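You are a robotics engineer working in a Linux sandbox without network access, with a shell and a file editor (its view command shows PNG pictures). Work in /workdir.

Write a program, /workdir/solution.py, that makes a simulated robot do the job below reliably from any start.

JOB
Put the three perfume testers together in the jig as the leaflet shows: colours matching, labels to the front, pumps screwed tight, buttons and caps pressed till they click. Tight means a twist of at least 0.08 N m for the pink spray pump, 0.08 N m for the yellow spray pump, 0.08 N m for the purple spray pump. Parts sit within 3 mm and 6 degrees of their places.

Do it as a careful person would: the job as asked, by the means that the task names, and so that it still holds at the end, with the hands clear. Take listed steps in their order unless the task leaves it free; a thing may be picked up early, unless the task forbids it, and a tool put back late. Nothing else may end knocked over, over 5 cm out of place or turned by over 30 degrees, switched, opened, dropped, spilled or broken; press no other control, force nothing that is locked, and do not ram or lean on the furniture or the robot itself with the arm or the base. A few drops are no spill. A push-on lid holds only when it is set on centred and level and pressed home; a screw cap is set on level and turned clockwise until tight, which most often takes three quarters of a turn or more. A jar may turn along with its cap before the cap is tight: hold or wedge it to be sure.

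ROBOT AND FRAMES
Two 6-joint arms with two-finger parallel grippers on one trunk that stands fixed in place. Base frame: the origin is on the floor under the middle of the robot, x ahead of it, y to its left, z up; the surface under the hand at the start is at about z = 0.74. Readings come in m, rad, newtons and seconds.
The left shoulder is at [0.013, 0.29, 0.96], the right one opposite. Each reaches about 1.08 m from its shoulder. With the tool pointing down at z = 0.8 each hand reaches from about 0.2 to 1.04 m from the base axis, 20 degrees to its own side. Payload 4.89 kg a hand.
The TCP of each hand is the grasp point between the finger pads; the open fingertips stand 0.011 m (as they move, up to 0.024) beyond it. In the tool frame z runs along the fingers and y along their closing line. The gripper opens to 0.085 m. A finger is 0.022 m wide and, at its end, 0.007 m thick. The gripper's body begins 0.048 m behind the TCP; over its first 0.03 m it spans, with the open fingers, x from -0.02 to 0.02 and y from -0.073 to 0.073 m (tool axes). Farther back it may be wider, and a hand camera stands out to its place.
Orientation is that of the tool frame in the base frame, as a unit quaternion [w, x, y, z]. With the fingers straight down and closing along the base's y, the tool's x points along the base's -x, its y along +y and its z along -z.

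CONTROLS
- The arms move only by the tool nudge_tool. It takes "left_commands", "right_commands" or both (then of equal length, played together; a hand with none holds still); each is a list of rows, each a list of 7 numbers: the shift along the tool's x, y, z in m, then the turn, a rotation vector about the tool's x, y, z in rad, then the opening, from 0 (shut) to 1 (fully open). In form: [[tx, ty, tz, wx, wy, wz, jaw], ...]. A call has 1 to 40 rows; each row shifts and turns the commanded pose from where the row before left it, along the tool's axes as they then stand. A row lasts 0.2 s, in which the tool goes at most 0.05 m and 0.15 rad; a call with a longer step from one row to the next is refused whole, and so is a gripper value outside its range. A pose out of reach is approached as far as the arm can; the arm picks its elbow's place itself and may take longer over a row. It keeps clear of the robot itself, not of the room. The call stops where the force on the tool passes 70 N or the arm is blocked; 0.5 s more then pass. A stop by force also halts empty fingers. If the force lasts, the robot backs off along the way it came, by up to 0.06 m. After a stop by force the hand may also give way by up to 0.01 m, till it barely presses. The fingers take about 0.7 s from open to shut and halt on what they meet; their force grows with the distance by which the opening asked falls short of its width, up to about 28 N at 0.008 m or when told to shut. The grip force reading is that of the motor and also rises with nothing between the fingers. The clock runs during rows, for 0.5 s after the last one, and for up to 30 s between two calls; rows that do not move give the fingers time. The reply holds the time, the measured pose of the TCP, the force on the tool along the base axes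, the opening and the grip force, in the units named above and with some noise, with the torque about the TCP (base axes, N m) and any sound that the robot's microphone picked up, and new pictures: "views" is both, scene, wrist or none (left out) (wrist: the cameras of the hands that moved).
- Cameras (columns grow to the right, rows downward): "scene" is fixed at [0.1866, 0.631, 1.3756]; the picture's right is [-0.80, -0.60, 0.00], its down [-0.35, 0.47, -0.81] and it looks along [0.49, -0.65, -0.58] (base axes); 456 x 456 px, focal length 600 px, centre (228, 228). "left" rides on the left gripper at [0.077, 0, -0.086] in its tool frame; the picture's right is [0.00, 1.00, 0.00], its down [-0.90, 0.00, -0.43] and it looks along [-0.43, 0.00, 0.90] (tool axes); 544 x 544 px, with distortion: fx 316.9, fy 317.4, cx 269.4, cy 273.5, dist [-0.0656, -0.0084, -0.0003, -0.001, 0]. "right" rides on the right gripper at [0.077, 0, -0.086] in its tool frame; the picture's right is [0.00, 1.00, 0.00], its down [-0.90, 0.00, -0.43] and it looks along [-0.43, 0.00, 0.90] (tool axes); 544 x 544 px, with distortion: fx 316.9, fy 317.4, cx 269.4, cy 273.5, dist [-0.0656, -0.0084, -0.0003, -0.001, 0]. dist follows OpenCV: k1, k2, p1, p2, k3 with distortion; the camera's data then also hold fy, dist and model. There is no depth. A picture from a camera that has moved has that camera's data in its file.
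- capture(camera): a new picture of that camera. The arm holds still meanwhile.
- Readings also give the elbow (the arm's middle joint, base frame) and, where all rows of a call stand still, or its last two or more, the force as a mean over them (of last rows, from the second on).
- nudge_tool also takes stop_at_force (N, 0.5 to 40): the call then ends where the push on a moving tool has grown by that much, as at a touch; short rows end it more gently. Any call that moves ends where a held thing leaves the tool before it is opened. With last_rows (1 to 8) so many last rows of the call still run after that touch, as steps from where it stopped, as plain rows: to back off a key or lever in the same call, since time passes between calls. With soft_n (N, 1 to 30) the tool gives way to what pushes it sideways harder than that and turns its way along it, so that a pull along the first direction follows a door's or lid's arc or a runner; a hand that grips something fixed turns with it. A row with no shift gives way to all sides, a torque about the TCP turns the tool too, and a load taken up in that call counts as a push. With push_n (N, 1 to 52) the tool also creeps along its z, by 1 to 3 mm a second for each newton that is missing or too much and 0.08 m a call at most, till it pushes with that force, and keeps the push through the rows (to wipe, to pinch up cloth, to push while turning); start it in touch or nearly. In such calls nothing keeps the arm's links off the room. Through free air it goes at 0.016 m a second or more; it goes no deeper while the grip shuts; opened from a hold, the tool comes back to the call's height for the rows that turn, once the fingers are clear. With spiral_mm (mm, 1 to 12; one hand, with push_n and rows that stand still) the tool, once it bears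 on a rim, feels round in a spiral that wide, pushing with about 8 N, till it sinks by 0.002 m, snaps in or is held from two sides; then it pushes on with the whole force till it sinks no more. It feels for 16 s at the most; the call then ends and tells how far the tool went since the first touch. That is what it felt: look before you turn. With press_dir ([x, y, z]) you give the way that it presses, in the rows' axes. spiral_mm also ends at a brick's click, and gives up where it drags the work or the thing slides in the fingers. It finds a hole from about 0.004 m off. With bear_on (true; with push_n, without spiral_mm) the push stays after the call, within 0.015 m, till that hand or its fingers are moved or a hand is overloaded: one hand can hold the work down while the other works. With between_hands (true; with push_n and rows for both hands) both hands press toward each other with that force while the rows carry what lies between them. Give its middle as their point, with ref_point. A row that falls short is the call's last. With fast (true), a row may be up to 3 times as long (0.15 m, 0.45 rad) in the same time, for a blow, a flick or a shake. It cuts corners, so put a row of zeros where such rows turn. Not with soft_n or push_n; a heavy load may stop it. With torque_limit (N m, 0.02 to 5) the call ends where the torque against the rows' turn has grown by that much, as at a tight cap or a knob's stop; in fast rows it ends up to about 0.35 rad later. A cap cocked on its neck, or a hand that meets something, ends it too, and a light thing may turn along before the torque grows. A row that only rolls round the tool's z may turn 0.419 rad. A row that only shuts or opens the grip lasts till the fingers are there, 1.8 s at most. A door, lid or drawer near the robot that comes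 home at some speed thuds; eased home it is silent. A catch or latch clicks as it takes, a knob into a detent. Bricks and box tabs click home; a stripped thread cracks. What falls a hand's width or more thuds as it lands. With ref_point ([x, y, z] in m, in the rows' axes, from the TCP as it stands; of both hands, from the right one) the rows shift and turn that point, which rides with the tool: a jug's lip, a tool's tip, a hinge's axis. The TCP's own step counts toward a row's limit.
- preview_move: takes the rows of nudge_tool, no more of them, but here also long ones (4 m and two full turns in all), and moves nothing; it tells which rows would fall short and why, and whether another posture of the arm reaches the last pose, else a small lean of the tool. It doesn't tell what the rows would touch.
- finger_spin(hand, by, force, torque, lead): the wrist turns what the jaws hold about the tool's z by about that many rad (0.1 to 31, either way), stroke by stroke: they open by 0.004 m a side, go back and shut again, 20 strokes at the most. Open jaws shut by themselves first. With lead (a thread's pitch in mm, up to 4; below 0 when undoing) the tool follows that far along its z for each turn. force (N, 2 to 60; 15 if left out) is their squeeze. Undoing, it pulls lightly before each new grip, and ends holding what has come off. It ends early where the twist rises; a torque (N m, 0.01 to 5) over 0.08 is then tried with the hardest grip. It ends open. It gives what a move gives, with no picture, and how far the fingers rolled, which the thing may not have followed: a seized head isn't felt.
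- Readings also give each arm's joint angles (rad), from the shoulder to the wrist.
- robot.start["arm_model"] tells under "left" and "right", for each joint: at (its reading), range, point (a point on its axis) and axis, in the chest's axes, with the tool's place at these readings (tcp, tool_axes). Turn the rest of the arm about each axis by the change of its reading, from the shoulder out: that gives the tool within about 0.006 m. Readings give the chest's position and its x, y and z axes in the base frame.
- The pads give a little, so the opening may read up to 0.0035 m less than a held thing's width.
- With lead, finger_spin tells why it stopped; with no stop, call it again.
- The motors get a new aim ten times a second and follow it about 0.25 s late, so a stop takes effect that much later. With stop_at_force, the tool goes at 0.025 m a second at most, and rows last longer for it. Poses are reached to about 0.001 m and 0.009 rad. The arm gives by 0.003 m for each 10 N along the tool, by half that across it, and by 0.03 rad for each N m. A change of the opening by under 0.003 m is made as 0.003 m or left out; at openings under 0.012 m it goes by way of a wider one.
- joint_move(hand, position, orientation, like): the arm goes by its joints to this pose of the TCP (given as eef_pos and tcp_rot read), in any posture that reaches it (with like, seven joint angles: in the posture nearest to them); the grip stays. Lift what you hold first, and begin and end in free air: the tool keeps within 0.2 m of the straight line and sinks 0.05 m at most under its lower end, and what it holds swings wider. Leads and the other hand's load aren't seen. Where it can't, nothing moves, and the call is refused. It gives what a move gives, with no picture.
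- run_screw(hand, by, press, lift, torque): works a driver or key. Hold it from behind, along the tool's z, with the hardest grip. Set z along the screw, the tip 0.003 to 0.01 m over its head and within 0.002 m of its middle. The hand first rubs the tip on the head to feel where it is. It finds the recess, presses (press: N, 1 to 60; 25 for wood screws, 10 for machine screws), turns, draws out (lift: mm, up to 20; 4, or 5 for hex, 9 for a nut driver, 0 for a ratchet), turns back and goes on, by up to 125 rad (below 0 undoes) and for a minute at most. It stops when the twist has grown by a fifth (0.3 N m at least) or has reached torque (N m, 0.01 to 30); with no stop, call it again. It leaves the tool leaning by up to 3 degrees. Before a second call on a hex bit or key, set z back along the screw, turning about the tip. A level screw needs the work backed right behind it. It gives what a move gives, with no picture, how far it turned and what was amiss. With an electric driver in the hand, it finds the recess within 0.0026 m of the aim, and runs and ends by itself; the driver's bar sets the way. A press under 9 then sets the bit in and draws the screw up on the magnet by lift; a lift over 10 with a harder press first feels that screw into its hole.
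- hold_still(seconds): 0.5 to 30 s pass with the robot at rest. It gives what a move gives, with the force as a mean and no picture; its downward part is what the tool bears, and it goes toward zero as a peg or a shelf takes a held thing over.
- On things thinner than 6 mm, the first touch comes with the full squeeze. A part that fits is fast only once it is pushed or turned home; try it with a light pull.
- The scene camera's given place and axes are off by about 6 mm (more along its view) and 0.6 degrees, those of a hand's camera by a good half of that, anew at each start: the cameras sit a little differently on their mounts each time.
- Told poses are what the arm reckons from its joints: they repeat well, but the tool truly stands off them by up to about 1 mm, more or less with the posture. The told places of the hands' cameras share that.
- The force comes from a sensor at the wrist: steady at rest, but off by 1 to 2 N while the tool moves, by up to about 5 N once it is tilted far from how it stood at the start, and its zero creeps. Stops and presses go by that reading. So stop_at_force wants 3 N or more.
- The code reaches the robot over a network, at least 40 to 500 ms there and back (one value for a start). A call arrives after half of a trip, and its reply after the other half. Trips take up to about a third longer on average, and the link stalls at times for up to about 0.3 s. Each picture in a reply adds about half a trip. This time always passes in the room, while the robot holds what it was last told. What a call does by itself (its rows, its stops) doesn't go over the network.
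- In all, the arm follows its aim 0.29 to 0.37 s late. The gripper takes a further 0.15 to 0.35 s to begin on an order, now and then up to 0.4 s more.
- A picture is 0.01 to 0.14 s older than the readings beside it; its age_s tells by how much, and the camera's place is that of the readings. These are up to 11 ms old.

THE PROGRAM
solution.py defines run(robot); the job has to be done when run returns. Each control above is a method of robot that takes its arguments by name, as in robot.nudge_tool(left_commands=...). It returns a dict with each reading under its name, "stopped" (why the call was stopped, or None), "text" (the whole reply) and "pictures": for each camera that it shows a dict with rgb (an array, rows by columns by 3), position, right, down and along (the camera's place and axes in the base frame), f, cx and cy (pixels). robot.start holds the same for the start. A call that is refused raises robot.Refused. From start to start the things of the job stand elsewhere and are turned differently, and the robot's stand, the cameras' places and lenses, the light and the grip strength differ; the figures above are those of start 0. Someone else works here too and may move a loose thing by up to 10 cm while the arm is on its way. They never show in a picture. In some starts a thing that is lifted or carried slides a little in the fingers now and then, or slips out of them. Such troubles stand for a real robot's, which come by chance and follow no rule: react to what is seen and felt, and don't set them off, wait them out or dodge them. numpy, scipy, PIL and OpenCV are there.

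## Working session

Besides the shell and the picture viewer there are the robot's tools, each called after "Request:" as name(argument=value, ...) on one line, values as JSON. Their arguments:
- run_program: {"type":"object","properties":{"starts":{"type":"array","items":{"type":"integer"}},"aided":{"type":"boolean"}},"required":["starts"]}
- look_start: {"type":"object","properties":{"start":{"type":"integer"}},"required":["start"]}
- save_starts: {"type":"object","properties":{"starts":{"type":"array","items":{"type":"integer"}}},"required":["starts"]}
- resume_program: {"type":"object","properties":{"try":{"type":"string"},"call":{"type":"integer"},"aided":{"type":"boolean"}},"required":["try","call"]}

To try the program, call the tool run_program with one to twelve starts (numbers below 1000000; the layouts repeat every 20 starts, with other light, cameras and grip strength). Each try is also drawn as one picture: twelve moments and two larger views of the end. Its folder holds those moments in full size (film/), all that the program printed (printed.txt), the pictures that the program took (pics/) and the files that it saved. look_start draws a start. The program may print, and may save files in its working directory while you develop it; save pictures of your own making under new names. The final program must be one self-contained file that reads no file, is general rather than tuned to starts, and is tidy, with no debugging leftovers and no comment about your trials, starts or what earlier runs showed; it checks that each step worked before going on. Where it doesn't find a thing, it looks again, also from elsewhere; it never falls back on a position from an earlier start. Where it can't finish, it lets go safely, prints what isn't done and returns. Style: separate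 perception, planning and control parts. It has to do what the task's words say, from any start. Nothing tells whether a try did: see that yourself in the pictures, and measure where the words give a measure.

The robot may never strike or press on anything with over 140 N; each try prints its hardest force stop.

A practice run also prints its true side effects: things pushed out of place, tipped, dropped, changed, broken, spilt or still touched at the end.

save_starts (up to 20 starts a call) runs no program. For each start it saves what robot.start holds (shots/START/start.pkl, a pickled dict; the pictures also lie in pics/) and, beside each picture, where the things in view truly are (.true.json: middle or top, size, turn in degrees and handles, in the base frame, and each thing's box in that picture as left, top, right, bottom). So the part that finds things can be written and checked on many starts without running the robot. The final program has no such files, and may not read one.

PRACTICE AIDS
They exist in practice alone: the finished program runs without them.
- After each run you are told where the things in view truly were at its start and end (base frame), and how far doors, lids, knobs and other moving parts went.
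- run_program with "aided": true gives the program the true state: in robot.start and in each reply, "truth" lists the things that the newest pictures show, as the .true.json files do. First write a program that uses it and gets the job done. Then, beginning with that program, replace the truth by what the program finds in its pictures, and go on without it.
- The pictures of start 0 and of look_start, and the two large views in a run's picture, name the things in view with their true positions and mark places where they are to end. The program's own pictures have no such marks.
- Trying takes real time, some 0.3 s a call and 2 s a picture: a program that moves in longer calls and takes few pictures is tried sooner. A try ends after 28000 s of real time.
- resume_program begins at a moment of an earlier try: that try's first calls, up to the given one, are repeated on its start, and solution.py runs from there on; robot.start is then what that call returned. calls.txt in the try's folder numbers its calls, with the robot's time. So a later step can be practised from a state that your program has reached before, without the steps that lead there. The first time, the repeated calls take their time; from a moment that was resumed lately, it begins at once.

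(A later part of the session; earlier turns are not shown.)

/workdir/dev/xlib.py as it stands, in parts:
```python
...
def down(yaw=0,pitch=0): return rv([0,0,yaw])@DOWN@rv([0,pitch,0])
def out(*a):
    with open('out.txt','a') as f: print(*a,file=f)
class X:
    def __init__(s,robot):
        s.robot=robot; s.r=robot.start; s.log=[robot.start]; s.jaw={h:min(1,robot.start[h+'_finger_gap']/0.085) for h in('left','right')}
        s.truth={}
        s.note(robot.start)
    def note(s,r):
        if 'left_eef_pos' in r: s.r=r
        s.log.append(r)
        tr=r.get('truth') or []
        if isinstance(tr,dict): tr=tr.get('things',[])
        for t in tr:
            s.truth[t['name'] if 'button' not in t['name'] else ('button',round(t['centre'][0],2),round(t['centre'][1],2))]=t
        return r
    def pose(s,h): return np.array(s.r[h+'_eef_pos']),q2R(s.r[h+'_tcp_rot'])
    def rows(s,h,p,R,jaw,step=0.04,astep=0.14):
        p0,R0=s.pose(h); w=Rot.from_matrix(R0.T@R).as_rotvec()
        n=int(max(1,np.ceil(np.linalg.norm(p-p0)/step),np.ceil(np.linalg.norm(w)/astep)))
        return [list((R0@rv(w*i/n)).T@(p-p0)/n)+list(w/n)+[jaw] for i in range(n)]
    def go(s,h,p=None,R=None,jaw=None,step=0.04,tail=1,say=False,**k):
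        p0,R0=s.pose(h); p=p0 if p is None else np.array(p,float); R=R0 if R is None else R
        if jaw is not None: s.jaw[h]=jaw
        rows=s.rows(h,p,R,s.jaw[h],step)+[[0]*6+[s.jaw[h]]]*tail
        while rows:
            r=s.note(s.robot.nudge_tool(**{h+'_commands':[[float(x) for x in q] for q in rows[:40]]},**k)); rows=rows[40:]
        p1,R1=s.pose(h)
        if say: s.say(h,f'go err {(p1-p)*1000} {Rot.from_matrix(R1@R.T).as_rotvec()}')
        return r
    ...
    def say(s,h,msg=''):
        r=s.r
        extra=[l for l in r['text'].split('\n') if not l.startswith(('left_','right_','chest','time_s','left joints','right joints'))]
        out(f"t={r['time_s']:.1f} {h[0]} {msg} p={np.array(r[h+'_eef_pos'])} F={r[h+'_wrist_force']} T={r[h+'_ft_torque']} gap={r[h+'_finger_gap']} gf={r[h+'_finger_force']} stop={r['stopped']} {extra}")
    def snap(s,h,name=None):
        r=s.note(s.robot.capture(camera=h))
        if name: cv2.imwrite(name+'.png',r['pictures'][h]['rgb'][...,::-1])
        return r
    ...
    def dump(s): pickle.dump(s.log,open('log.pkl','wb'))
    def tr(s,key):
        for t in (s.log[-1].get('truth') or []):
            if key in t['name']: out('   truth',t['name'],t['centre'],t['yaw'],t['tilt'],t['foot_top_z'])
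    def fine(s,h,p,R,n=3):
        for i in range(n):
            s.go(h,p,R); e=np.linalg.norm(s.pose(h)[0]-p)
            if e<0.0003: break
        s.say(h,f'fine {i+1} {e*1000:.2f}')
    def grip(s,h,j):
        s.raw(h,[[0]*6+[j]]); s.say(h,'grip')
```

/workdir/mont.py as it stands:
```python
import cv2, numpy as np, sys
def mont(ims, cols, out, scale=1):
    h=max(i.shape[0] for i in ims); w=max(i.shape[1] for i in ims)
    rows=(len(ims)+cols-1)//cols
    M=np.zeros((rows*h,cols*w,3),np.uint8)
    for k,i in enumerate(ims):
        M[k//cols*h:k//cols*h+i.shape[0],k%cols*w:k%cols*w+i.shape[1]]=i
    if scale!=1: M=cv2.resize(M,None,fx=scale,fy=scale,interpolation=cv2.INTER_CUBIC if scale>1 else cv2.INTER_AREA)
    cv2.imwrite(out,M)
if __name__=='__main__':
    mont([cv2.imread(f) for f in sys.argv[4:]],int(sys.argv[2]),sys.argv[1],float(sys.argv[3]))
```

```bash
cd /workdir/runs/005_start0; cat out.txt; tail -2 calls.txt; python3 ../../mont.py ../../v/a.png 4 0.85 rose_{above,pre,grip,lift,over,in,done}.png violet_{grip,over,in,done}.png mimosa_done.png
```

```text
t=1.9 l go err [-0.1  0.5 -0.4] [-0.002  0.     0.   ] p=[0.5999 0.2005 0.9196] F=[-0.1, 0.1, 0.5] T=[-0.02, -0.01, 0.01] gap=0.0853 gf=0.1 stop=None []
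t=2.9 l go err [ 0.4 -0.4 -0.1] [0. 0. 0.] p=[0.6004 0.1996 0.9199] F=[-0.3, 0.2, 0.3] T=[-0.04, -0.04, 0.0] gap=0.0853 gf=0.1 stop=None []
t=4.0 l go err [ 0.2  0.3 -0.2] [0. 0. 0.] p=[0.6002 0.2003 0.9198] F=[0.1, 0.4, 0.3] T=[-0.05, 0.02, 0.01] gap=0.0853 gf=0.0 stop=None []
t=5.1 l go err [-0.8 -0.2  0.8] [0. 0. 0.] p=[0.5992 0.1998 0.9208] F=[-0.1, 0.1, 0.3] T=[-0.01, -0.02, 0.01] gap=0.0853 gf=0.1 stop=None []
t=6.2 l go err [ 0.2  0.6 -0.3] [0. 0. 0.] p=[0.6002 0.2006 0.9197] F=[0.0, 0.0, -0.2] T=[-0.01, 0.01, 0.0] gap=0.0853 gf=0.0 stop=None []
t=7.2 l go err [ 0.  -1.1 -0.2] [0. 0. 0.] p=[0.6    0.1989 0.9198] F=[0.2, 0.6, 0.2] T=[-0.09, 0.04, 0.02] gap=0.0853 gf=0.1 stop=None []
0.3 [0.1 0.  0. ] [0.0, 0.0, 1.0, 0.0]
0.3 [0.2 1.6 0.1] [0.0, 0.0, 1.0, 0.0]
0.3 [ 0.  -0.1  0. ] [0.0, 0.0, 1.0, 0.0]
0.5 [0. 0. 0.] [0.0, 0.0, 1.0, 0.0]
0.5 [-0.6  0.9 -0.1] [0.0, 0.0, 1.0, 0.0]
-0.5 [ 0.7 -0.9 -0.2] [0.0, 0.0, 1.0, 0.0]
-0.3 [0.  0.1 0.1] [0.0, 0.0, 1.0, 0.0]
1 [-0.8  0.7  0.2] [0.0, 0.0, 1.0, 0.0]
1 [0.4 1.5 0.1] [0.0, 0.0, 1.0, 0.0]
-1 [-0.1 -1.5 -0.1] [0.0, 0.0, 1.0, 0.0]
0.1 [0. 0. 0.] [0.0, 0.0, 1.0, 0.0]
0.1 [ 0.   0.  -0.1] [0.0, 0.0, 1.0, 0.0]
0.1 [0.  0.  0.1] [0.0, 0.0, 1.0, 0.0]
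t=27.4 l fine 3 0.60 p=[0.569  0.193  0.7914] F=[0.4, 0.0, -0.1] T=[0.0, 0.06, 0.01] gap=0.0684 gf=0.0 stop=None []
t=29.6 l grip p=[0.569  0.193  0.7913] F=[0.5, 0.2, 0.1] T=[-0.04, 0.08, 0.01] gap=0.04 gf=27.7 stop=None []
   truth rose tester bottle [0.569, 0.193, 0.777] -105.0 0 [0.74, 0.814]
t=31.2 l go err [-0.5 -0.2  0.8] [-0.002   0.0003 -0.003 ] p=[0.5685 0.1928 0.8908] F=[0.5, 0.2, -1.6] T=[-0.04, 0.09, 0.0] gap=0.04 gf=28.3 stop=None []
   truth rose tester bottle [0.569, 0.193, 0.876] -105.0 0 [0.839, 0.913]
t=36.3 l fine 3 1.10 p=[0.6486 0.0705 0.8249] F=[1.0, 0.2, -1.1] T=[-0.02, 0.14, 0.02] gap=0.04 gf=27.5 stop=None []
   truth rose tester bottle [0.649, 0.07, 0.811] -90.0 0 [0.774, 0.848]
t=38.5 l go err [ 0.3 -0.2 14.3] [ 0.     0.    -0.006] p=[0.65   0.0703 0.7993] F=[0.9, 0.1, 1.2] T=[-0.03, 0.07, 0.01] gap=0.04 gf=27.9 stop=stopped in row 1 (left hand): the force on the tool changed by as much as was asked; the commanded pose now lies on the row's line, as far along as the tool got ["stopped in row 1 (left hand): the force on the tool changed by as much as was asked; the commanded pose now lies on the row's line, as far along as the tool got"]
   truth rose tester bottle [0.65, 0.07, 0.785] -90.0 0 [0.748, 0.822]
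t=39.8 l grip p=[0.65   0.0703 0.7993] F=[0.5, 0.0, 0.3] T=[-0.01, 0.07, 0.02] gap=0.0511 gf=0.1 stop=None []
   truth rose tester bottle [0.65, 0.07, 0.785] -90.0 0 [0.748, 0.822]
t=48.9 l fine 3 0.37 p=[0.7942 0.0741 0.7917] F=[0.6, 0.7, 0.0] T=[-0.09, 0.11, 0.01] gap=0.0684 gf=0.1 stop=None []
t=51.1 l grip p=[0.7941 0.0741 0.7917] F=[0.9, 0.7, -0.2] T=[-0.1, 0.16, 0.01] gap=0.04 gf=27.8 stop=None []
   truth mimosa tester bottle [0.794, 0.074, 0.777] -87.0 0 [0.74, 0.814]
t=52.6 l go err [-0.2 -0.6  0.3] [ 0.0021 -0.0039 -0.0024] p=[0.7938 0.0734 0.8903] F=[0.4, -0.1, -2.0] T=[0.0, 0.06, -0.02] gap=0.04 gf=27.7 stop=None []
   truth mimosa tester bottle [0.794, 0.073, 0.875] -87.0 0 [0.838, 0.912]
t=58.0 l fine 3 0.14 p=[0.6497 0.0004 0.8251] F=[0.2, -0.1, -1.1] T=[0.02, 0.04, 0.0] gap=0.04 gf=27.8 stop=None []
   truth mimosa tester bottle [0.65, 0.0, 0.81] -90.0 0 [0.773, 0.848]
t=60.1 l go err [ 0.  -0.1 15. ] [ 0.002 -0.002 -0.002] p=[0.6497 0.0004 0.8   ] F=[0.6, 0.1, 1.2] T=[-0.07, 0.07, 0.03] gap=0.04 gf=27.7 stop=stopped in row 2 (left hand): the force on the tool changed by as much as was asked; the commanded pose now lies on the row's line, as far along as the tool got ["stopped in row 2 (left hand): the force on the tool changed by as much as was asked; the commanded pose now lies on the row's line, as far along as the tool got"]
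   truth mimosa tester bottle [0.65, 0.0, 0.785] -90.0 0 [0.748, 0.822]
t=61.5 l grip p=[0.6497 0.0005 0.8   ] F=[0.1, 0.5, 0.2] T=[-0.08, 0.01, 0.02] gap=0.0511 gf=0.0 stop=None []
   truth mimosa tester bottle [0.65, 0.0, 0.785] -90.0 0 [0.748, 0.822]
t=71.6 l fine 3 0.65 p=[0.7355 0.2171 0.7924] F=[0.6, -0.1, 0.1] T=[0.02, 0.08, 0.01] gap=0.0684 gf=0.0 stop=None []
t=73.5 l grip p=[0.7355 0.2171 0.7924] F=[-0.1, 0.1, 0.1] T=[-0.02, -0.02, 0.0] gap=0.0 gf=22.5 stop=None []
   truth violet tester bottle [0.799, 0.293, 0.777] -151.0 0 [0.74, 0.814]
t=75.1 l go err [-0.2  0.1  0. ] [-0.0011 -0.0017  0.0014] p=[0.7358 0.2171 0.89  ] F=[1.0, 0.5, -0.4] T=[-0.07, 0.15, 0.0] gap=0.0 gf=22.2 stop=None []
   truth violet tester bottle [0.799, 0.293, 0.777] -151.0 0 [0.74, 0.814]
t=81.5 l fine 3 0.40 p=[ 0.6501 -0.0695  0.825 ] F=[0.0, 0.3, 0.2] T=[-0.05, 0.01, 0.0] gap=0.0 gf=22.7 stop=None []
   truth violet tester bottle [0.799, 0.293, 0.777] -151.0 0 [0.74, 0.814]
t=84.1 l go err [0.1 0.6 0.2] [ 0.004 -0.004 -0.008] p=[ 0.6498 -0.0689  0.7852] F=[0.4, -0.1, 0.8] T=[0.01, 0.07, 0.01] gap=0.0 gf=23.0 stop=None []
   truth violet tester bottle [0.799, 0.293, 0.777] -151.0 0 [0.74, 0.814]
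t=85.8 l grip p=[ 0.6498 -0.0689  0.7856] F=[-0.2, 0.2, 1.6] T=[-0.03, 0.0, 0.01] gap=0.0511 gf=0.1 stop=None []
   truth violet tester bottle [0.799, 0.293, 0.777] -151.0 0 [0.74, 0.814]
85 88.5 s nudge_tool
86 91.3 s nudge_tool
```

View /workdir/v/a.png

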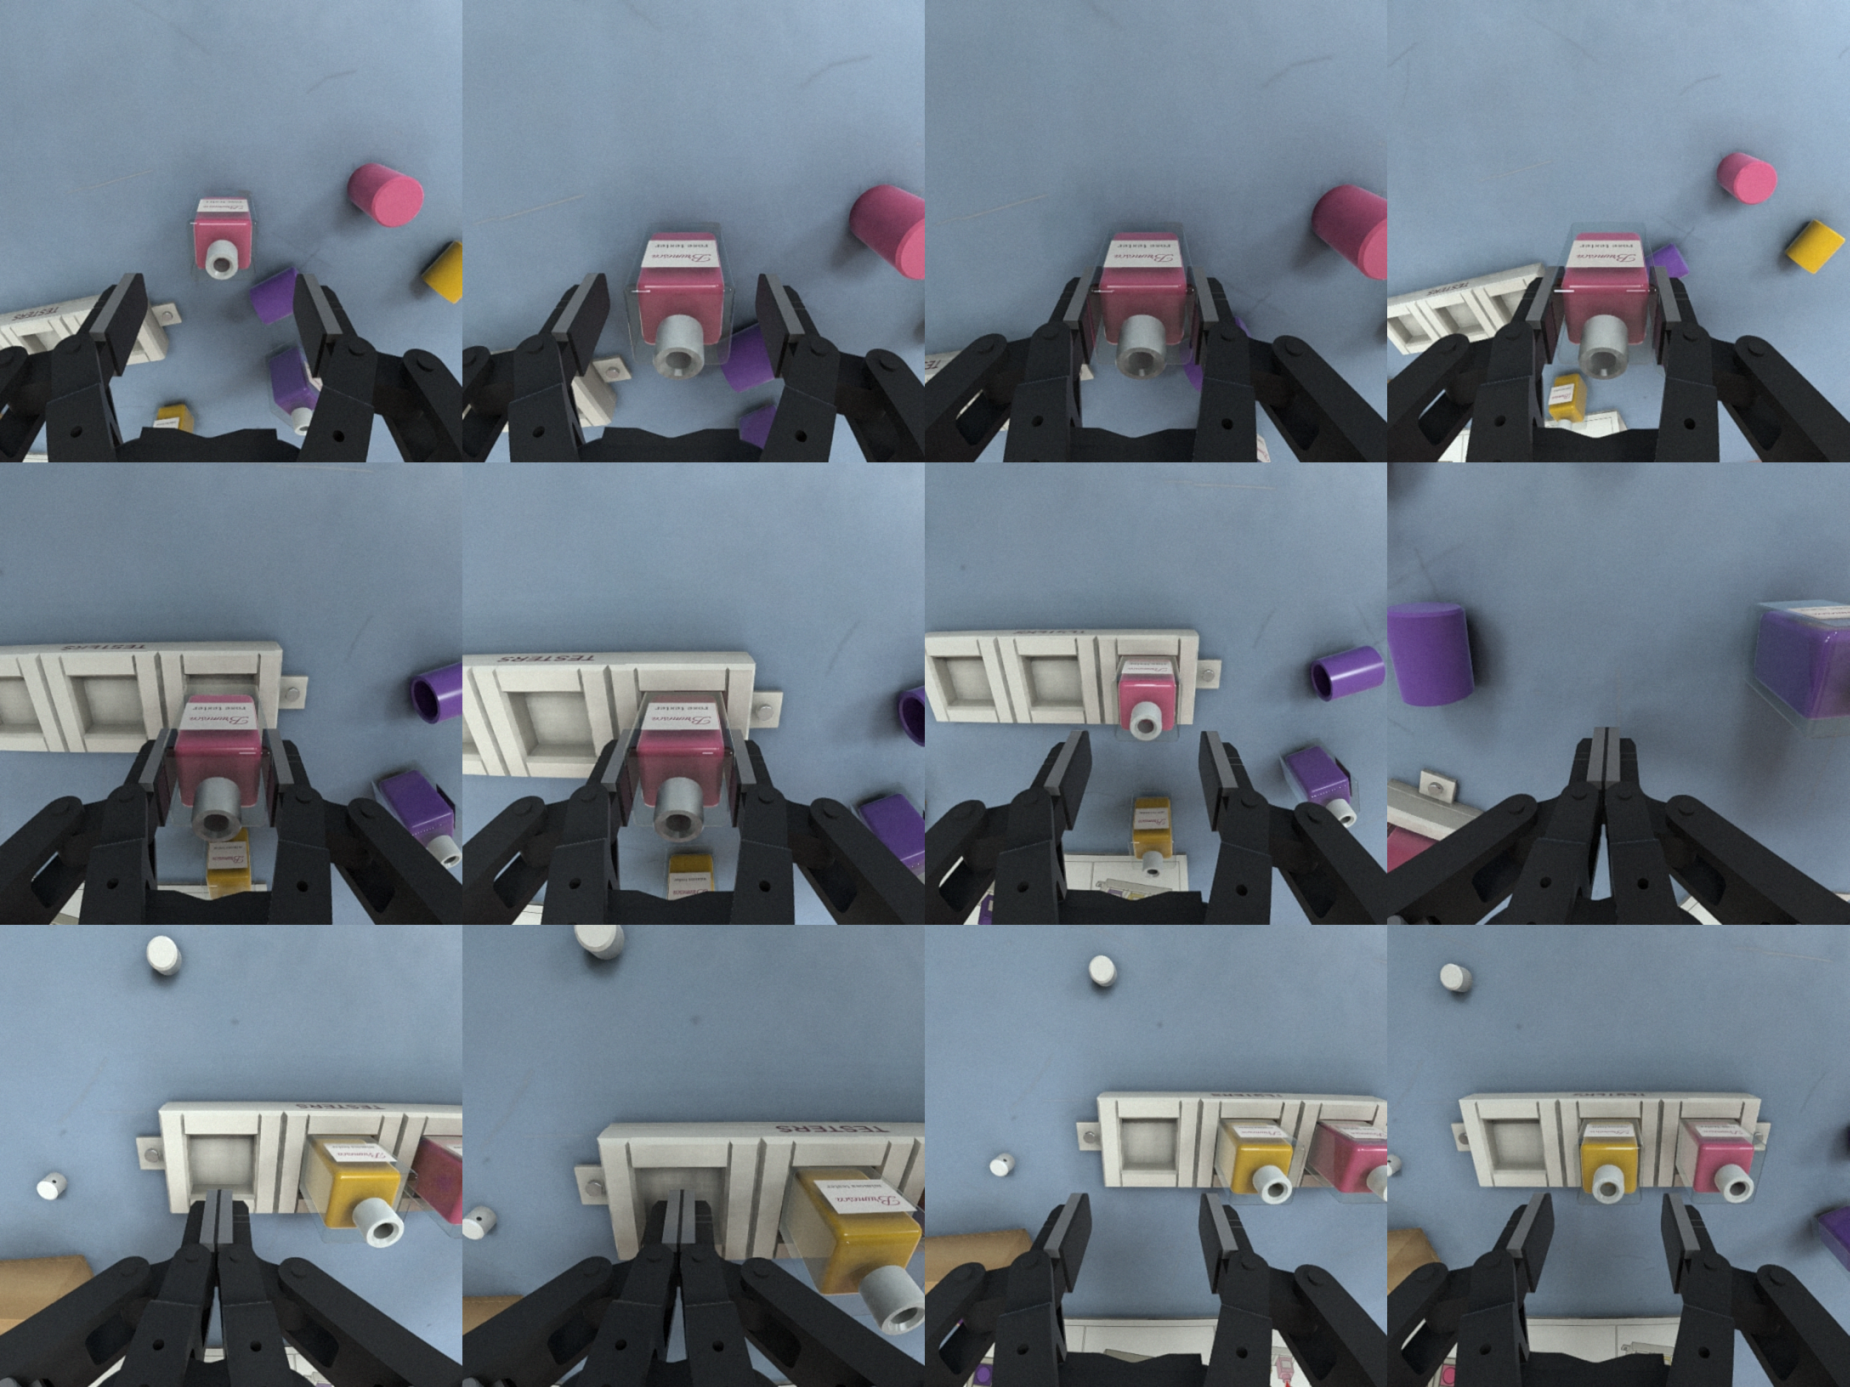

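```bash
cd /workdir; python3 - <<'E'
s=open('dev/xlib.py').read()
s=s.replace("        s.truth={}\n","        s.truth={}; s.cmd={h:s.pose(h) for h in('left','right')}\n")
s=s.replace("p0,R0=s.pose(h); w=","p0,R0=s.cmd[h]; w=")
s=s.replace("p0,R0=s.pose(h); p=p0","p0,R0=s.cmd[h]; p=p0")
s=s.replace("        p1,R1=s.pose(h)\n","        p1,R1=s.pose(h); s.cmd[h]=(p,R)\n        if r['stopped']:\n            d=(p-p0)/np.linalg.norm(p-p0); s.cmd[h]=(p0+d*(d@(p1-p0)),R)\n")
s=s.replace("stop={r['stopped']} {extra}","{extra}")
s=s.replace("    def fine(","    def sync(s,h): s.cmd[h]=s.pose(h)\n    def fine(")
open('dev/xlib.py','w').write(s)
E
cat > dev/e4.py <<'E'
def run(robot):
    x=X(robot); h='left'
    J=np.array([0.6497,0.0005])
    for name,k in (('violet',-1),):
        c=[0.799,0.293]; R=down(np.radians(-151+90))
        x.go(h,c+[0.92],R,jaw=0.8,say=True)
        x.go(h,c+[0.792],R,say=True)
        x.grip(h,0); x.tr(name)
        x.go(h,c+[0.89],R,say=True)
        q=[J[0],J[1]+0.07*k]
        x.go(h,q+[0.89],down(0),say=True)
        x.go(h,q+[0.825],down(0),say=True)
        x.go(h,q+[0.785],down(0),stop_at_force=5,say=True); x.tr(name)
        x.grip(h,0.6); x.go(h,q+[0.92],down(0),say=True)
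    x.go(h,[0.55,0.35,0.98],down(0),jaw=1,say=True)
    h='right'
    for name,k in (('pink',1),):
        c=[0.789,-0.273]; R=down(0)
        x.go(h,c+[0.92],R,jaw=0.55,say=True)
        x.go(h,c+[0.87],R,say=True); x.snap(h,name+'_above')
        x.go(h,c+[0.827],R,say=True); x.snap(h,name+'_pre')
        x.grip(h,0); x.snap(h,name+'_grip'); x.tr(name+' spray')
        x.go(h,c+[0.86],R,say=True); x.snap(h,name+'_half')
        x.go(h,c+[0.93],R,say=True); x.snap(h,name+'_lift'); x.tr(name+' spray')
        q=[J[0],J[1]+0.07*k]
        x.go(h,q+[0.93],down(0),say=True)
        x.go(h,q+[0.905],down(0),say=True); x.snap(h,name+'_over'); x.tr(name+' spray')
        x.go(h,q+[0.86],down(0),stop_at_force=4,say=True); x.snap(h,name+'_tube'); x.tr(name+' spray')
        x.go(h,q+[0.82],down(0),stop_at_force=4,say=True); x.snap(h,name+'_in'); x.tr(name+' spray')
        for i in range(2):
            r=x.note(robot.finger_spin(hand=h,by=12,force=20,torque=0.12,lead=2)); x.say(h,'spin'); x.tr(name+' spray'); x.tr('rose'); out(r['right_tcp_rot'],r.keys())
            x.snap(h,name+f'_spin{i}')
    x.dump()
E
cat dev/xlib.py dev/e4.py > solution.py
```

```text
(no output)
```

Request:
resume_program(try="runs/005_start0", call=86, aided=true)

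```text
start 0: the program ran to its end; ended at 195 s after 32 calls; force stops 0; side effects: none; picture: runs/006_start0/film.png
truly, at the start (base frame, m): rose tester bottle middle [0.569, 0.193, 0.777], turned -105.0 degrees; mimosa tester bottle middle [0.794, 0.074, 0.777], turned -87.0 degrees; violet tester bottle middle [0.736, 0.217, 0.777], turned -156.0 degrees; pink spray pump middle [0.789, -0.273, 0.79], turned -82.0 degrees; spray button middle [0.538, -0.098, 0.747], turned -96.0 degrees; pink tester cap middle [0.573, 0.303, 0.76], turned -112.0 degrees; yellow spray pump middle [0.798, -0.331, 0.79], turned -82.0 degrees; spray button middle [0.674, -0.193, 0.747], turned -133.0 degrees; yellow tester cap middle [0.658, 0.367, 0.756], turned -44.0 degrees; purple spray pump middle [0.781, -0.216, 0.79], turned -82.0 degrees; spray button middle [0.513, -0.271, 0.747], turned -86.0 degrees; purple tester cap middle [0.643, 0.222, 0.756], turned -71.0 degrees; pump block middle [0.789, -0.273, 0.771], turned -82.0 degrees
truly, at the end (base frame, m): rose tester bottle middle [0.65, 0.07, 0.785], turned -89.0 degrees; mimosa tester bottle middle [0.65, 0.0, 0.785], turned -90.0 degrees; violet tester bottle middle [0.65, -0.07, 0.785], turned -90.0 degrees; pink spray pump middle [0.65, 0.07, 0.797], turned -78.0 degrees; spray button middle [0.538, -0.098, 0.747], turned -96.0 degrees; pink tester cap middle [0.573, 0.303, 0.76], turned -112.0 degrees; yellow spray pump middle [0.798, -0.331, 0.79], turned -82.0 degrees; spray button middle [0.674, -0.193, 0.747], turned -133.0 degrees; yellow tester cap middle [0.658, 0.367, 0.756], turned -44.0 degrees; purple spray pump middle [0.781, -0.216, 0.79], turned -82.0 degrees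; spray button middle [0.513, -0.271, 0.747], turned -86.0 degrees; purple tester cap middle [0.643, 0.222, 0.756], turned -71.0 degrees; leaflet middle [0.976, -0.094, 0.873], turned -89.0 degrees; pump block middle [0.789, -0.273, 0.771], turned -82.0 degrees
```

```bash
cd /workdir/runs/006*; pwd; cat out.txt; tail -22 calls.txt | tr '\n' ';'; python3 ../../mont.py ../../v/a.png 4 0.85 pink_{above,pre,grip,lift,over,tube,in,spin1}.png
```

```text
/workdir/runs/006_start0
t=93.8 l go err [ 0.  -0.2 -0.5] [-0.0017  0.001  -0.0014] p=[0.799  0.2928 0.9195] F=[0.0, 0.1, 0.1] T=[-0.03, 0.01, 0.0] gap=0.0684 gf=0.2 []
t=95.5 l go err [ 0.2  0.1 -0.8] [-0.0017  0.001   0.0013] p=[0.7992 0.2931 0.7912] F=[0.1, -0.1, 0.0] T=[0.0, 0.03, 0.02] gap=0.0684 gf=0.0 []
t=97.5 l grip p=[0.7992 0.2931 0.7913] F=[0.2, 0.1, 0.0] T=[-0.03, 0.04, 0.02] gap=0.04 gf=27.3 []
   truth violet tester bottle [0.799, 0.293, 0.777] -151.0 0 [0.74, 0.814]
t=99.0 l go err [ 0.4  0.1 -0.4] [-0.0017  0.001   0.0013] p=[0.7994 0.2931 0.8896] F=[0.2, 0.2, -2.0] T=[-0.04, 0.04, 0.01] gap=0.04 gf=27.4 []
t=101.9 l go err [-0.2 -0.3 -0.4] [ 0.004  0.    -0.004] p=[ 0.6495 -0.0698  0.8896] F=[0.0, 0.5, -0.9] T=[-0.07, 0.01, 0.01] gap=0.04 gf=27.4 []
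t=103.2 l go err [ 0.1  0.  -0.6] [ 0.004  0.    -0.004] p=[ 0.6498 -0.0695  0.8244] F=[0.4, 0.0, -0.9] T=[-0.01, 0.05, 0.02] gap=0.04 gf=27.3 []
t=105.2 l go err [ 0.1  0.1 14.4] [ 0.002  0.    -0.004] p=[ 0.6498 -0.0694  0.7994] F=[0.4, 0.5, 0.8] T=[-0.14, -0.02, 0.04] gap=0.04 gf=27.5 ["stopped in row 1 (left hand): the force on the tool changed by as much as was asked; the commanded pose now lies on the row's line, as far along as the tool got"]
   truth violet tester bottle [0.65, -0.07, 0.785] -90.0 0 [0.748, 0.822]
t=106.6 l grip p=[ 0.6497 -0.0694  0.7994] F=[0.2, 0.2, 0.0] T=[-0.03, 0.03, 0.04] gap=0.0511 gf=0.0 []
t=108.3 l go err [0.  0.1 0.2] [ 0.002 -0.002 -0.004] p=[ 0.6497 -0.0694  0.9202] F=[0.2, 0.4, -0.4] T=[-0.07, 0.03, 0.0] gap=0.0511 gf=0.2 []
t=111.4 l go err [-0.3 -0.6  1. ] [ 0.002 -0.002 -0.004] p=[0.5497 0.3494 0.981 ] F=[0.5, -0.1, -0.5] T=[0.02, 0.07, 0.03] gap=0.0853 gf=0.1 []
t=113.7 r go err [-0.2 -0.3 -0.6] [0.    0.002 0.002] p=[ 0.7888 -0.2733  0.9194] F=[-0.4, -0.7, 0.3] T=[0.08, -0.06, 0.02] gap=0.0472 gf=0.0 []
t=114.9 r go err [ 0.  -0.8 -0.2] [0. 0. 0.] p=[ 0.789  -0.2738  0.8698] F=[-0.4, -0.1, 0.5] T=[-0.01, -0.06, 0.03] gap=0.0472 gf=0.0 []
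t=116.3 r go err [ 0.  -0.8  0.1] [0. 0. 0.] p=[ 0.789  -0.2738  0.8271] F=[-0.7, 0.3, 0.6] T=[-0.06, -0.08, 0.02] gap=0.0472 gf=0.1 []
t=118.5 r grip p=[ 0.7891 -0.2738  0.8272] F=[-0.9, 0.4, 0.7] T=[-0.07, -0.12, 0.02] gap=0.0248 gf=27.9 []
   truth pink spray pump [0.789, -0.274, 0.79] -81.0 0 [0.752, 0.828]
t=119.6 r go err [-0.2 -0.6  0.1] [0. 0. 0.] p=[ 0.7888 -0.2736  0.8601] F=[0.4, -0.4, -0.5] T=[0.04, 0.06, 0.01] gap=0.0248 gf=28.0 []
t=121.0 r go err [ 0.  -0.5  0.2] [0. 0. 0.] p=[ 0.789  -0.2735  0.9302] F=[-0.6, -0.6, -0.7] T=[0.09, -0.08, 0.01] gap=0.0248 gf=27.6 []
   truth pink spray pump [0.789, -0.274, 0.893] -81.0 0 [0.855, 0.931]
t=124.0 r go err [ 1.4  0.9 -0.5] [0. 0. 0.] p=[0.6511 0.0714 0.9295] F=[0.0, -0.6, -0.4] T=[0.08, -0.02, 0.01] gap=0.0248 gf=27.6 []
t=125.0 r go err [1.1 0.2 0.3] [0. 0. 0.] p=[0.6508 0.0707 0.9053] F=[-1.0, -0.1, 0.8] T=[0.01, -0.12, 0.03] gap=0.0248 gf=28.0 []
   truth pink spray pump [0.651, 0.071, 0.868] -81.0 0 [0.83, 0.906]
t=127.8 r go err [ 0.9  0.2 -0.2] [0. 0. 0.] p=[0.6506 0.0707 0.8598] F=[-0.4, -0.3, -0.2] T=[0.04, -0.06, 0.03] gap=0.0248 gf=27.9 []
   truth pink spray pump [0.651, 0.07, 0.822] -81.0 0 [0.784, 0.86]
t=129.7 r go err [ 0.7  0.2 18.3] [0. 0. 0.] p=[0.6504 0.0707 0.8383] F=[-1.3, -0.1, 0.6] T=[0.0, -0.11, 0.03] gap=0.0245 gf=27.7 ["stopped in row 2 (right hand): the force on the tool changed by as much as was asked; the commanded pose now lies on the row's line, as far along as the tool got"]
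   truth pink spray pump [0.651, 0.07, 0.801] -81.0 0 [0.763, 0.839]
t=181.3 r spin p=[0.6496 0.0703 0.836 ] F=[-0.3, -0.3, -0.7] T=[0.03, -0.03, 0.03] gap=0.0374 gf=0.0 ['fingers rolled: 12.008', 'strokes: 6']
   truth pink spray pump [0.65, 0.07, 0.797] -46.0 0 [0.759, 0.835]
   truth rose tester bottle [0.65, 0.07, 0.785] -91.0 0 [0.748, 0.822]
[-0.001, -0.278, 0.961, 0.003] dict_keys(['stopped', 'text', 'time_s', 'left_eef_pos', 'left_tcp_rot', 'left_wrist_force', 'left_mean force', 'left_ft_torque', 'left_finger_gap', 'left_finger_force', 'left_joint angles', 'left_elbow', 'right_eef_pos', 'right_tcp_rot', 'right_wrist_force', 'right_mean force', 'right_ft_torque', 'right_finger_gap', 'right_finger_force', 'right_joint angles', 'right_elbow', 'chest position', 'chest axes', 'fingers rolled', 'strokes', 'truth', 'pictures'])
t=195.1 r spin p=[0.6495 0.0701 0.836 ] F=[-0.6, -0.2, -0.1] T=[0.03, -0.08, 0.02] gap=0.0374 gf=0.1 ['fingers rolled: 0.332', 'strokes: 2', 'stopped: the twist at the wrist rose to the torque asked for']
   truth pink spray pump [0.65, 0.07, 0.797] -78.0 0 [0.759, 0.835]
   truth rose tester bottle [0.65, 0.07, 0.785] -89.0 0 [0.748, 0.822]
[0.0, 0.003, 1.0, 0.002] dict_keys(['stopped', 'text', 'time_s', 'left_eef_pos', 'left_tcp_rot', 'left_wrist_force', 'left_mean force', 'left_ft_torque', 'left_finger_gap', 'left_finger_force', 'left_joint angles', 'left_elbow', 'right_eef_pos', 'right_tcp_rot', 'right_wrist_force', 'right_mean force', 'right_ft_torque', 'right_finger_gap', 'right_finger_force', 'right_joint angles', 'right_elbow', 'chest position', 'chest axes', 'fingers rolled', 'strokes', 'truth', 'pictures'])
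97 113.7 s nudge_tool;98 114.9 s nudge_tool;99 115.0 s capture;100 116.3 s nudge_tool;101 116.3 s capture;102 118.5 s nudge_tool;103 118.5 s capture;104 119.6 s nudge_tool;105 119.7 s capture;106 121.0 s nudge_tool;107 121.0 s capture;108 124.0 s nudge_tool;109 125.0 s nudge_tool;110 125.1 s capture;111 127.8 s nudge_tool;112 127.8 s capture;113 129.7 s nudge_tool;114 129.8 s capture;115 181.3 s finger_spin;116 181.3 s capture;117 195.1 s finger_spin;118 195.1 s capture;
```

View /workdir/v/a.png

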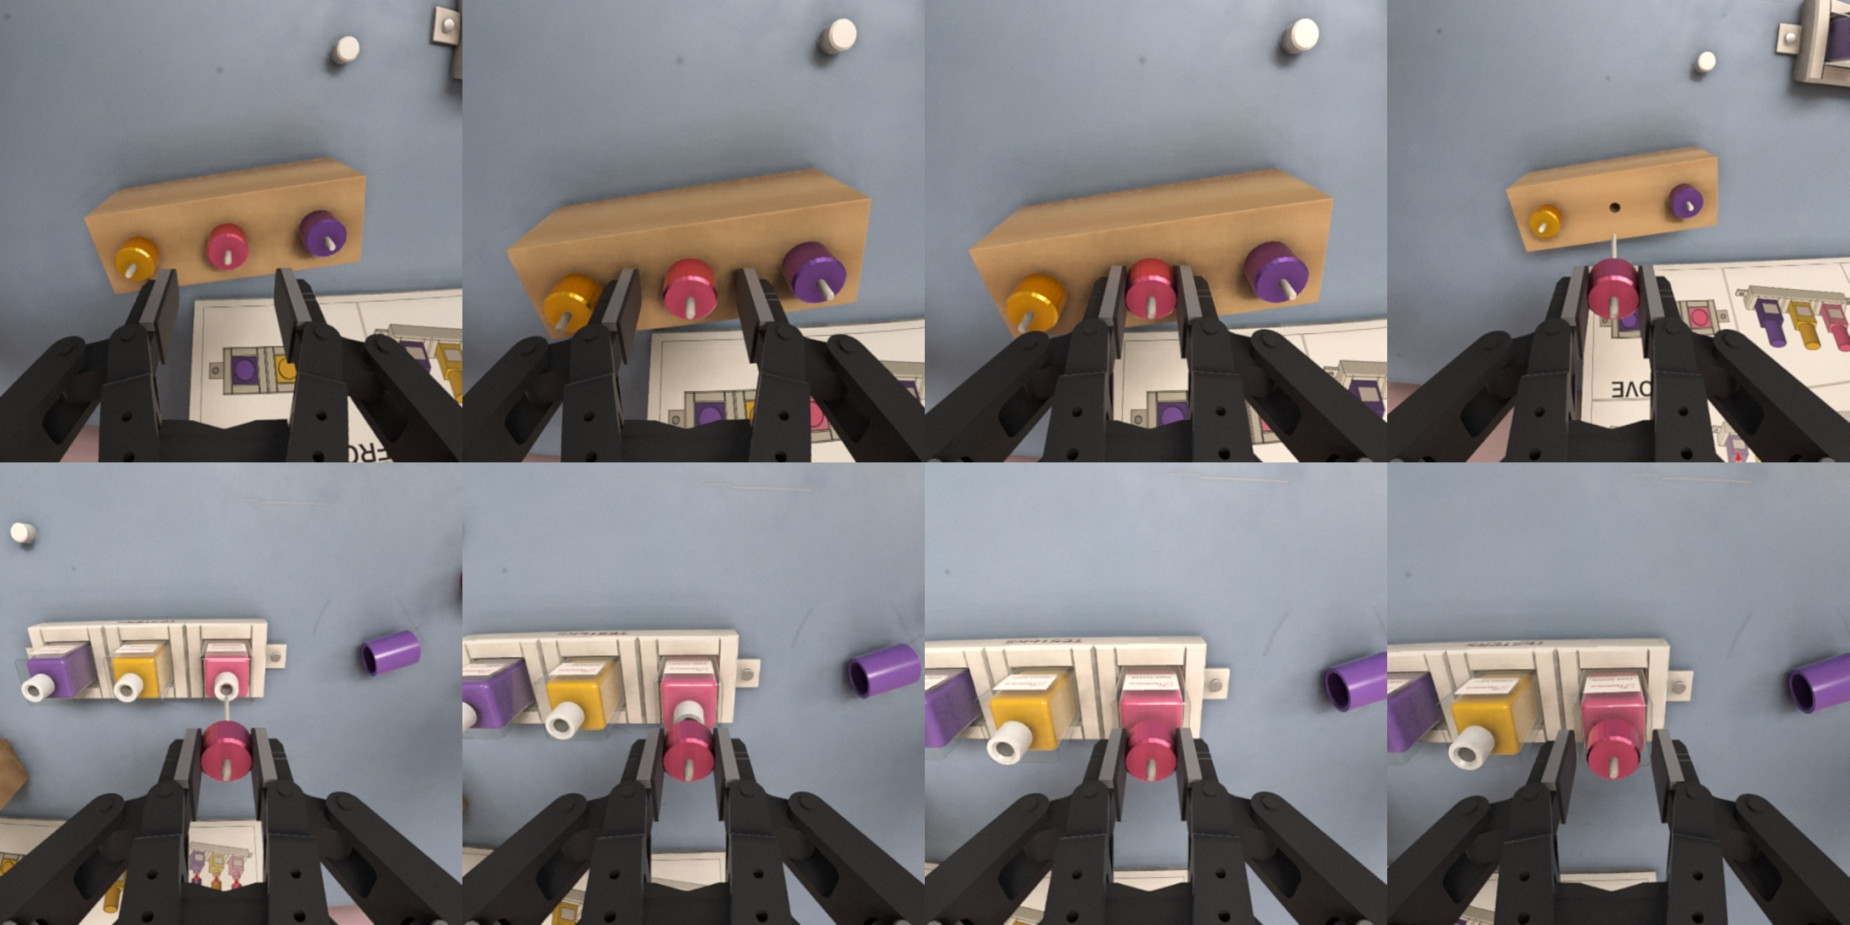

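```bash
cd /workdir; sed -i "s/'left joints','right joints'))\]/'left joints','right joints'))]; extra=[e[:110] for e in extra]/" dev/xlib.py; cat > dev/e5.py <<'E'
def run(robot):
    x=X(robot); h='right'; x.jaw[h]=0.45
    J=np.array([0.6497,0.0005])
    x.go(h,[0.65,0.07,0.93],down(0))
    for name,k,c,off in (('yellow',0,[0.798,-0.331],(0.0015,0)),('purple',-1,[0.781,-0.216],(0,0.0025))):
        R=down(0)
        x.go(h,c+[0.93],R,jaw=0.5)
        x.go(h,c+[0.827],R,say=True)
        x.grip(h,0); x.tr(name+' spray')
        x.go(h,c+[0.93],R)
        q=[J[0]+off[0],J[1]+0.07*k+off[1]]
        x.go(h,q+[0.93],down(0))
        x.go(h,q+[0.905],down(0),say=True); x.tr(name+' spray')
        x.go(h,q+[0.82],down(0),stop_at_force=4,say=True); x.snap(h,name+'_in'); x.tr(name+' spray')
        r=x.note(robot.finger_spin(hand=h,by=20,force=20,torque=0.12,lead=2)); x.say(h,'spin'); x.tr(name+' spray'); x.sync(h); x.jaw[h]=0.45
        x.go(h,q+[0.93],down(0))
    for k,c,off in ((1,[0.674,-0.193],(0,0)),(0,[0.538,-0.098],(0.001,0)),(-1,[0.513,-0.271],(0,0.002))):
        name=f'b{k+1}'
        x.go(h,c+[0.93],R,jaw=0.45)
        x.go(h,c+[0.80],R); x.snap(h,name+'_above')
        x.go(h,c+[0.765],R,say=True); x.snap(h,name+'_pre')
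        x.grip(h,0); x.snap(h,name+'_grip')
        x.go(h,c+[0.90],R)
        q=[J[0]+off[0],J[1]+0.07*k+off[1]]
        x.go(h,q+[0.90],down(0)); x.snap(h,name+'_high')
        x.go(h,q+[0.868],down(0),say=True); x.snap(h,name+'_over'); x.tr('button')
        x.go(h,q+[0.83],down(0),stop_at_force=4,say=True); x.snap(h,name+'_touch'); x.tr('button')
        x.go(h,q+[0.83],down(0),stop_at_force=15,say=True); x.snap(h,name+'_push'); x.tr('button')
        x.grip(h,0.35); x.go(h,q+[0.90],down(0)); x.snap(h,name+'_done'); x.tr('button')
    x.go(h,[0.55,-0.35,0.98],down(0),jaw=1)
    h='left'; c=[0.573,0.303]; name='cap'
    x.go(h,c+[0.93],R,jaw=0.7)
    x.go(h,c+[0.778],R,say=True); x.snap(h,name+'_pre')
    x.grip(h,0); x.snap(h,name+'_grip')
    x.go(h,c+[0.93],R); q=[J[0],J[1]+0.07]
    x.go(h,q+[0.93],R); x.snap(h,name+'_high')
    x.go(h,q+[0.89],R,say=True); x.snap(h,name+'_over'); x.tr('pink tester')
    x.go(h,q+[0.83],down(0),stop_at_force=4,say=True); x.snap(h,name+'_touch'); x.tr('pink tester')
    x.go(h,q+[0.83],down(0),stop_at_force=15,say=True); x.snap(h,name+'_push'); x.tr('pink tester')
    x.grip(h,0.55); x.go(h,q+[0.92],down(0)); x.snap(h,name+'_done'); x.tr('pink tester')
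    x.dump()
E
cat dev/xlib.py dev/e5.py > solution.py
```

```text
(no output)
```

Request:
resume_program(try="runs/006_start0", call=118, aided=true)

```text
start 0: the program ran to its end; ended at 421 s after 96 calls; force stops 0; side effects: none; picture: runs/007_start0/film.png
truly, at the start (base frame, m): rose tester bottle middle [0.569, 0.193, 0.777], turned -105.0 degrees; mimosa tester bottle middle [0.794, 0.074, 0.777], turned -87.0 degrees; violet tester bottle middle [0.736, 0.217, 0.777], turned -156.0 degrees; pink spray pump middle [0.789, -0.273, 0.79], turned -82.0 degrees; spray button middle [0.538, -0.098, 0.747], turned -96.0 degrees; pink tester cap middle [0.573, 0.303, 0.76], turned -112.0 degrees; yellow spray pump middle [0.798, -0.331, 0.79], turned -82.0 degrees; spray button middle [0.674, -0.193, 0.747], turned -133.0 degrees; yellow tester cap middle [0.658, 0.367, 0.756], turned -44.0 degrees; purple spray pump middle [0.781, -0.216, 0.79], turned -82.0 degrees; spray button middle [0.513, -0.271, 0.747], turned -86.0 degrees; purple tester cap middle [0.643, 0.222, 0.756], turned -71.0 degrees; pump block middle [0.789, -0.273, 0.771], turned -82.0 degrees
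truly, at the end (base frame, m): rose tester bottle middle [0.65, 0.07, 0.785], turned -90.0 degrees; mimosa tester bottle middle [0.65, 0.0, 0.785], turned -90.0 degrees; violet tester bottle middle [0.65, -0.07, 0.785], turned -89.0 degrees; spray button middle [0.65, 0.0, 0.836], turned -103.0 degrees; pink tester cap middle [0.65, 0.07, 0.83], turned -112.0 degrees; yellow spray pump middle [0.65, 0.0, 0.797], turned -76.0 degrees; yellow tester cap middle [0.658, 0.367, 0.756], turned -44.0 degrees; purple spray pump middle [0.65, -0.07, 0.797], turned -75.0 degrees; spray button middle [0.647, -0.06, 0.832], turned -166.0 degrees; purple tester cap middle [0.643, 0.222, 0.756], turned -71.0 degrees; pump block middle [0.789, -0.273, 0.771], turned -82.0 degrees; leaflet middle [0.976, -0.094, 0.873], turned -89.0 degrees
```

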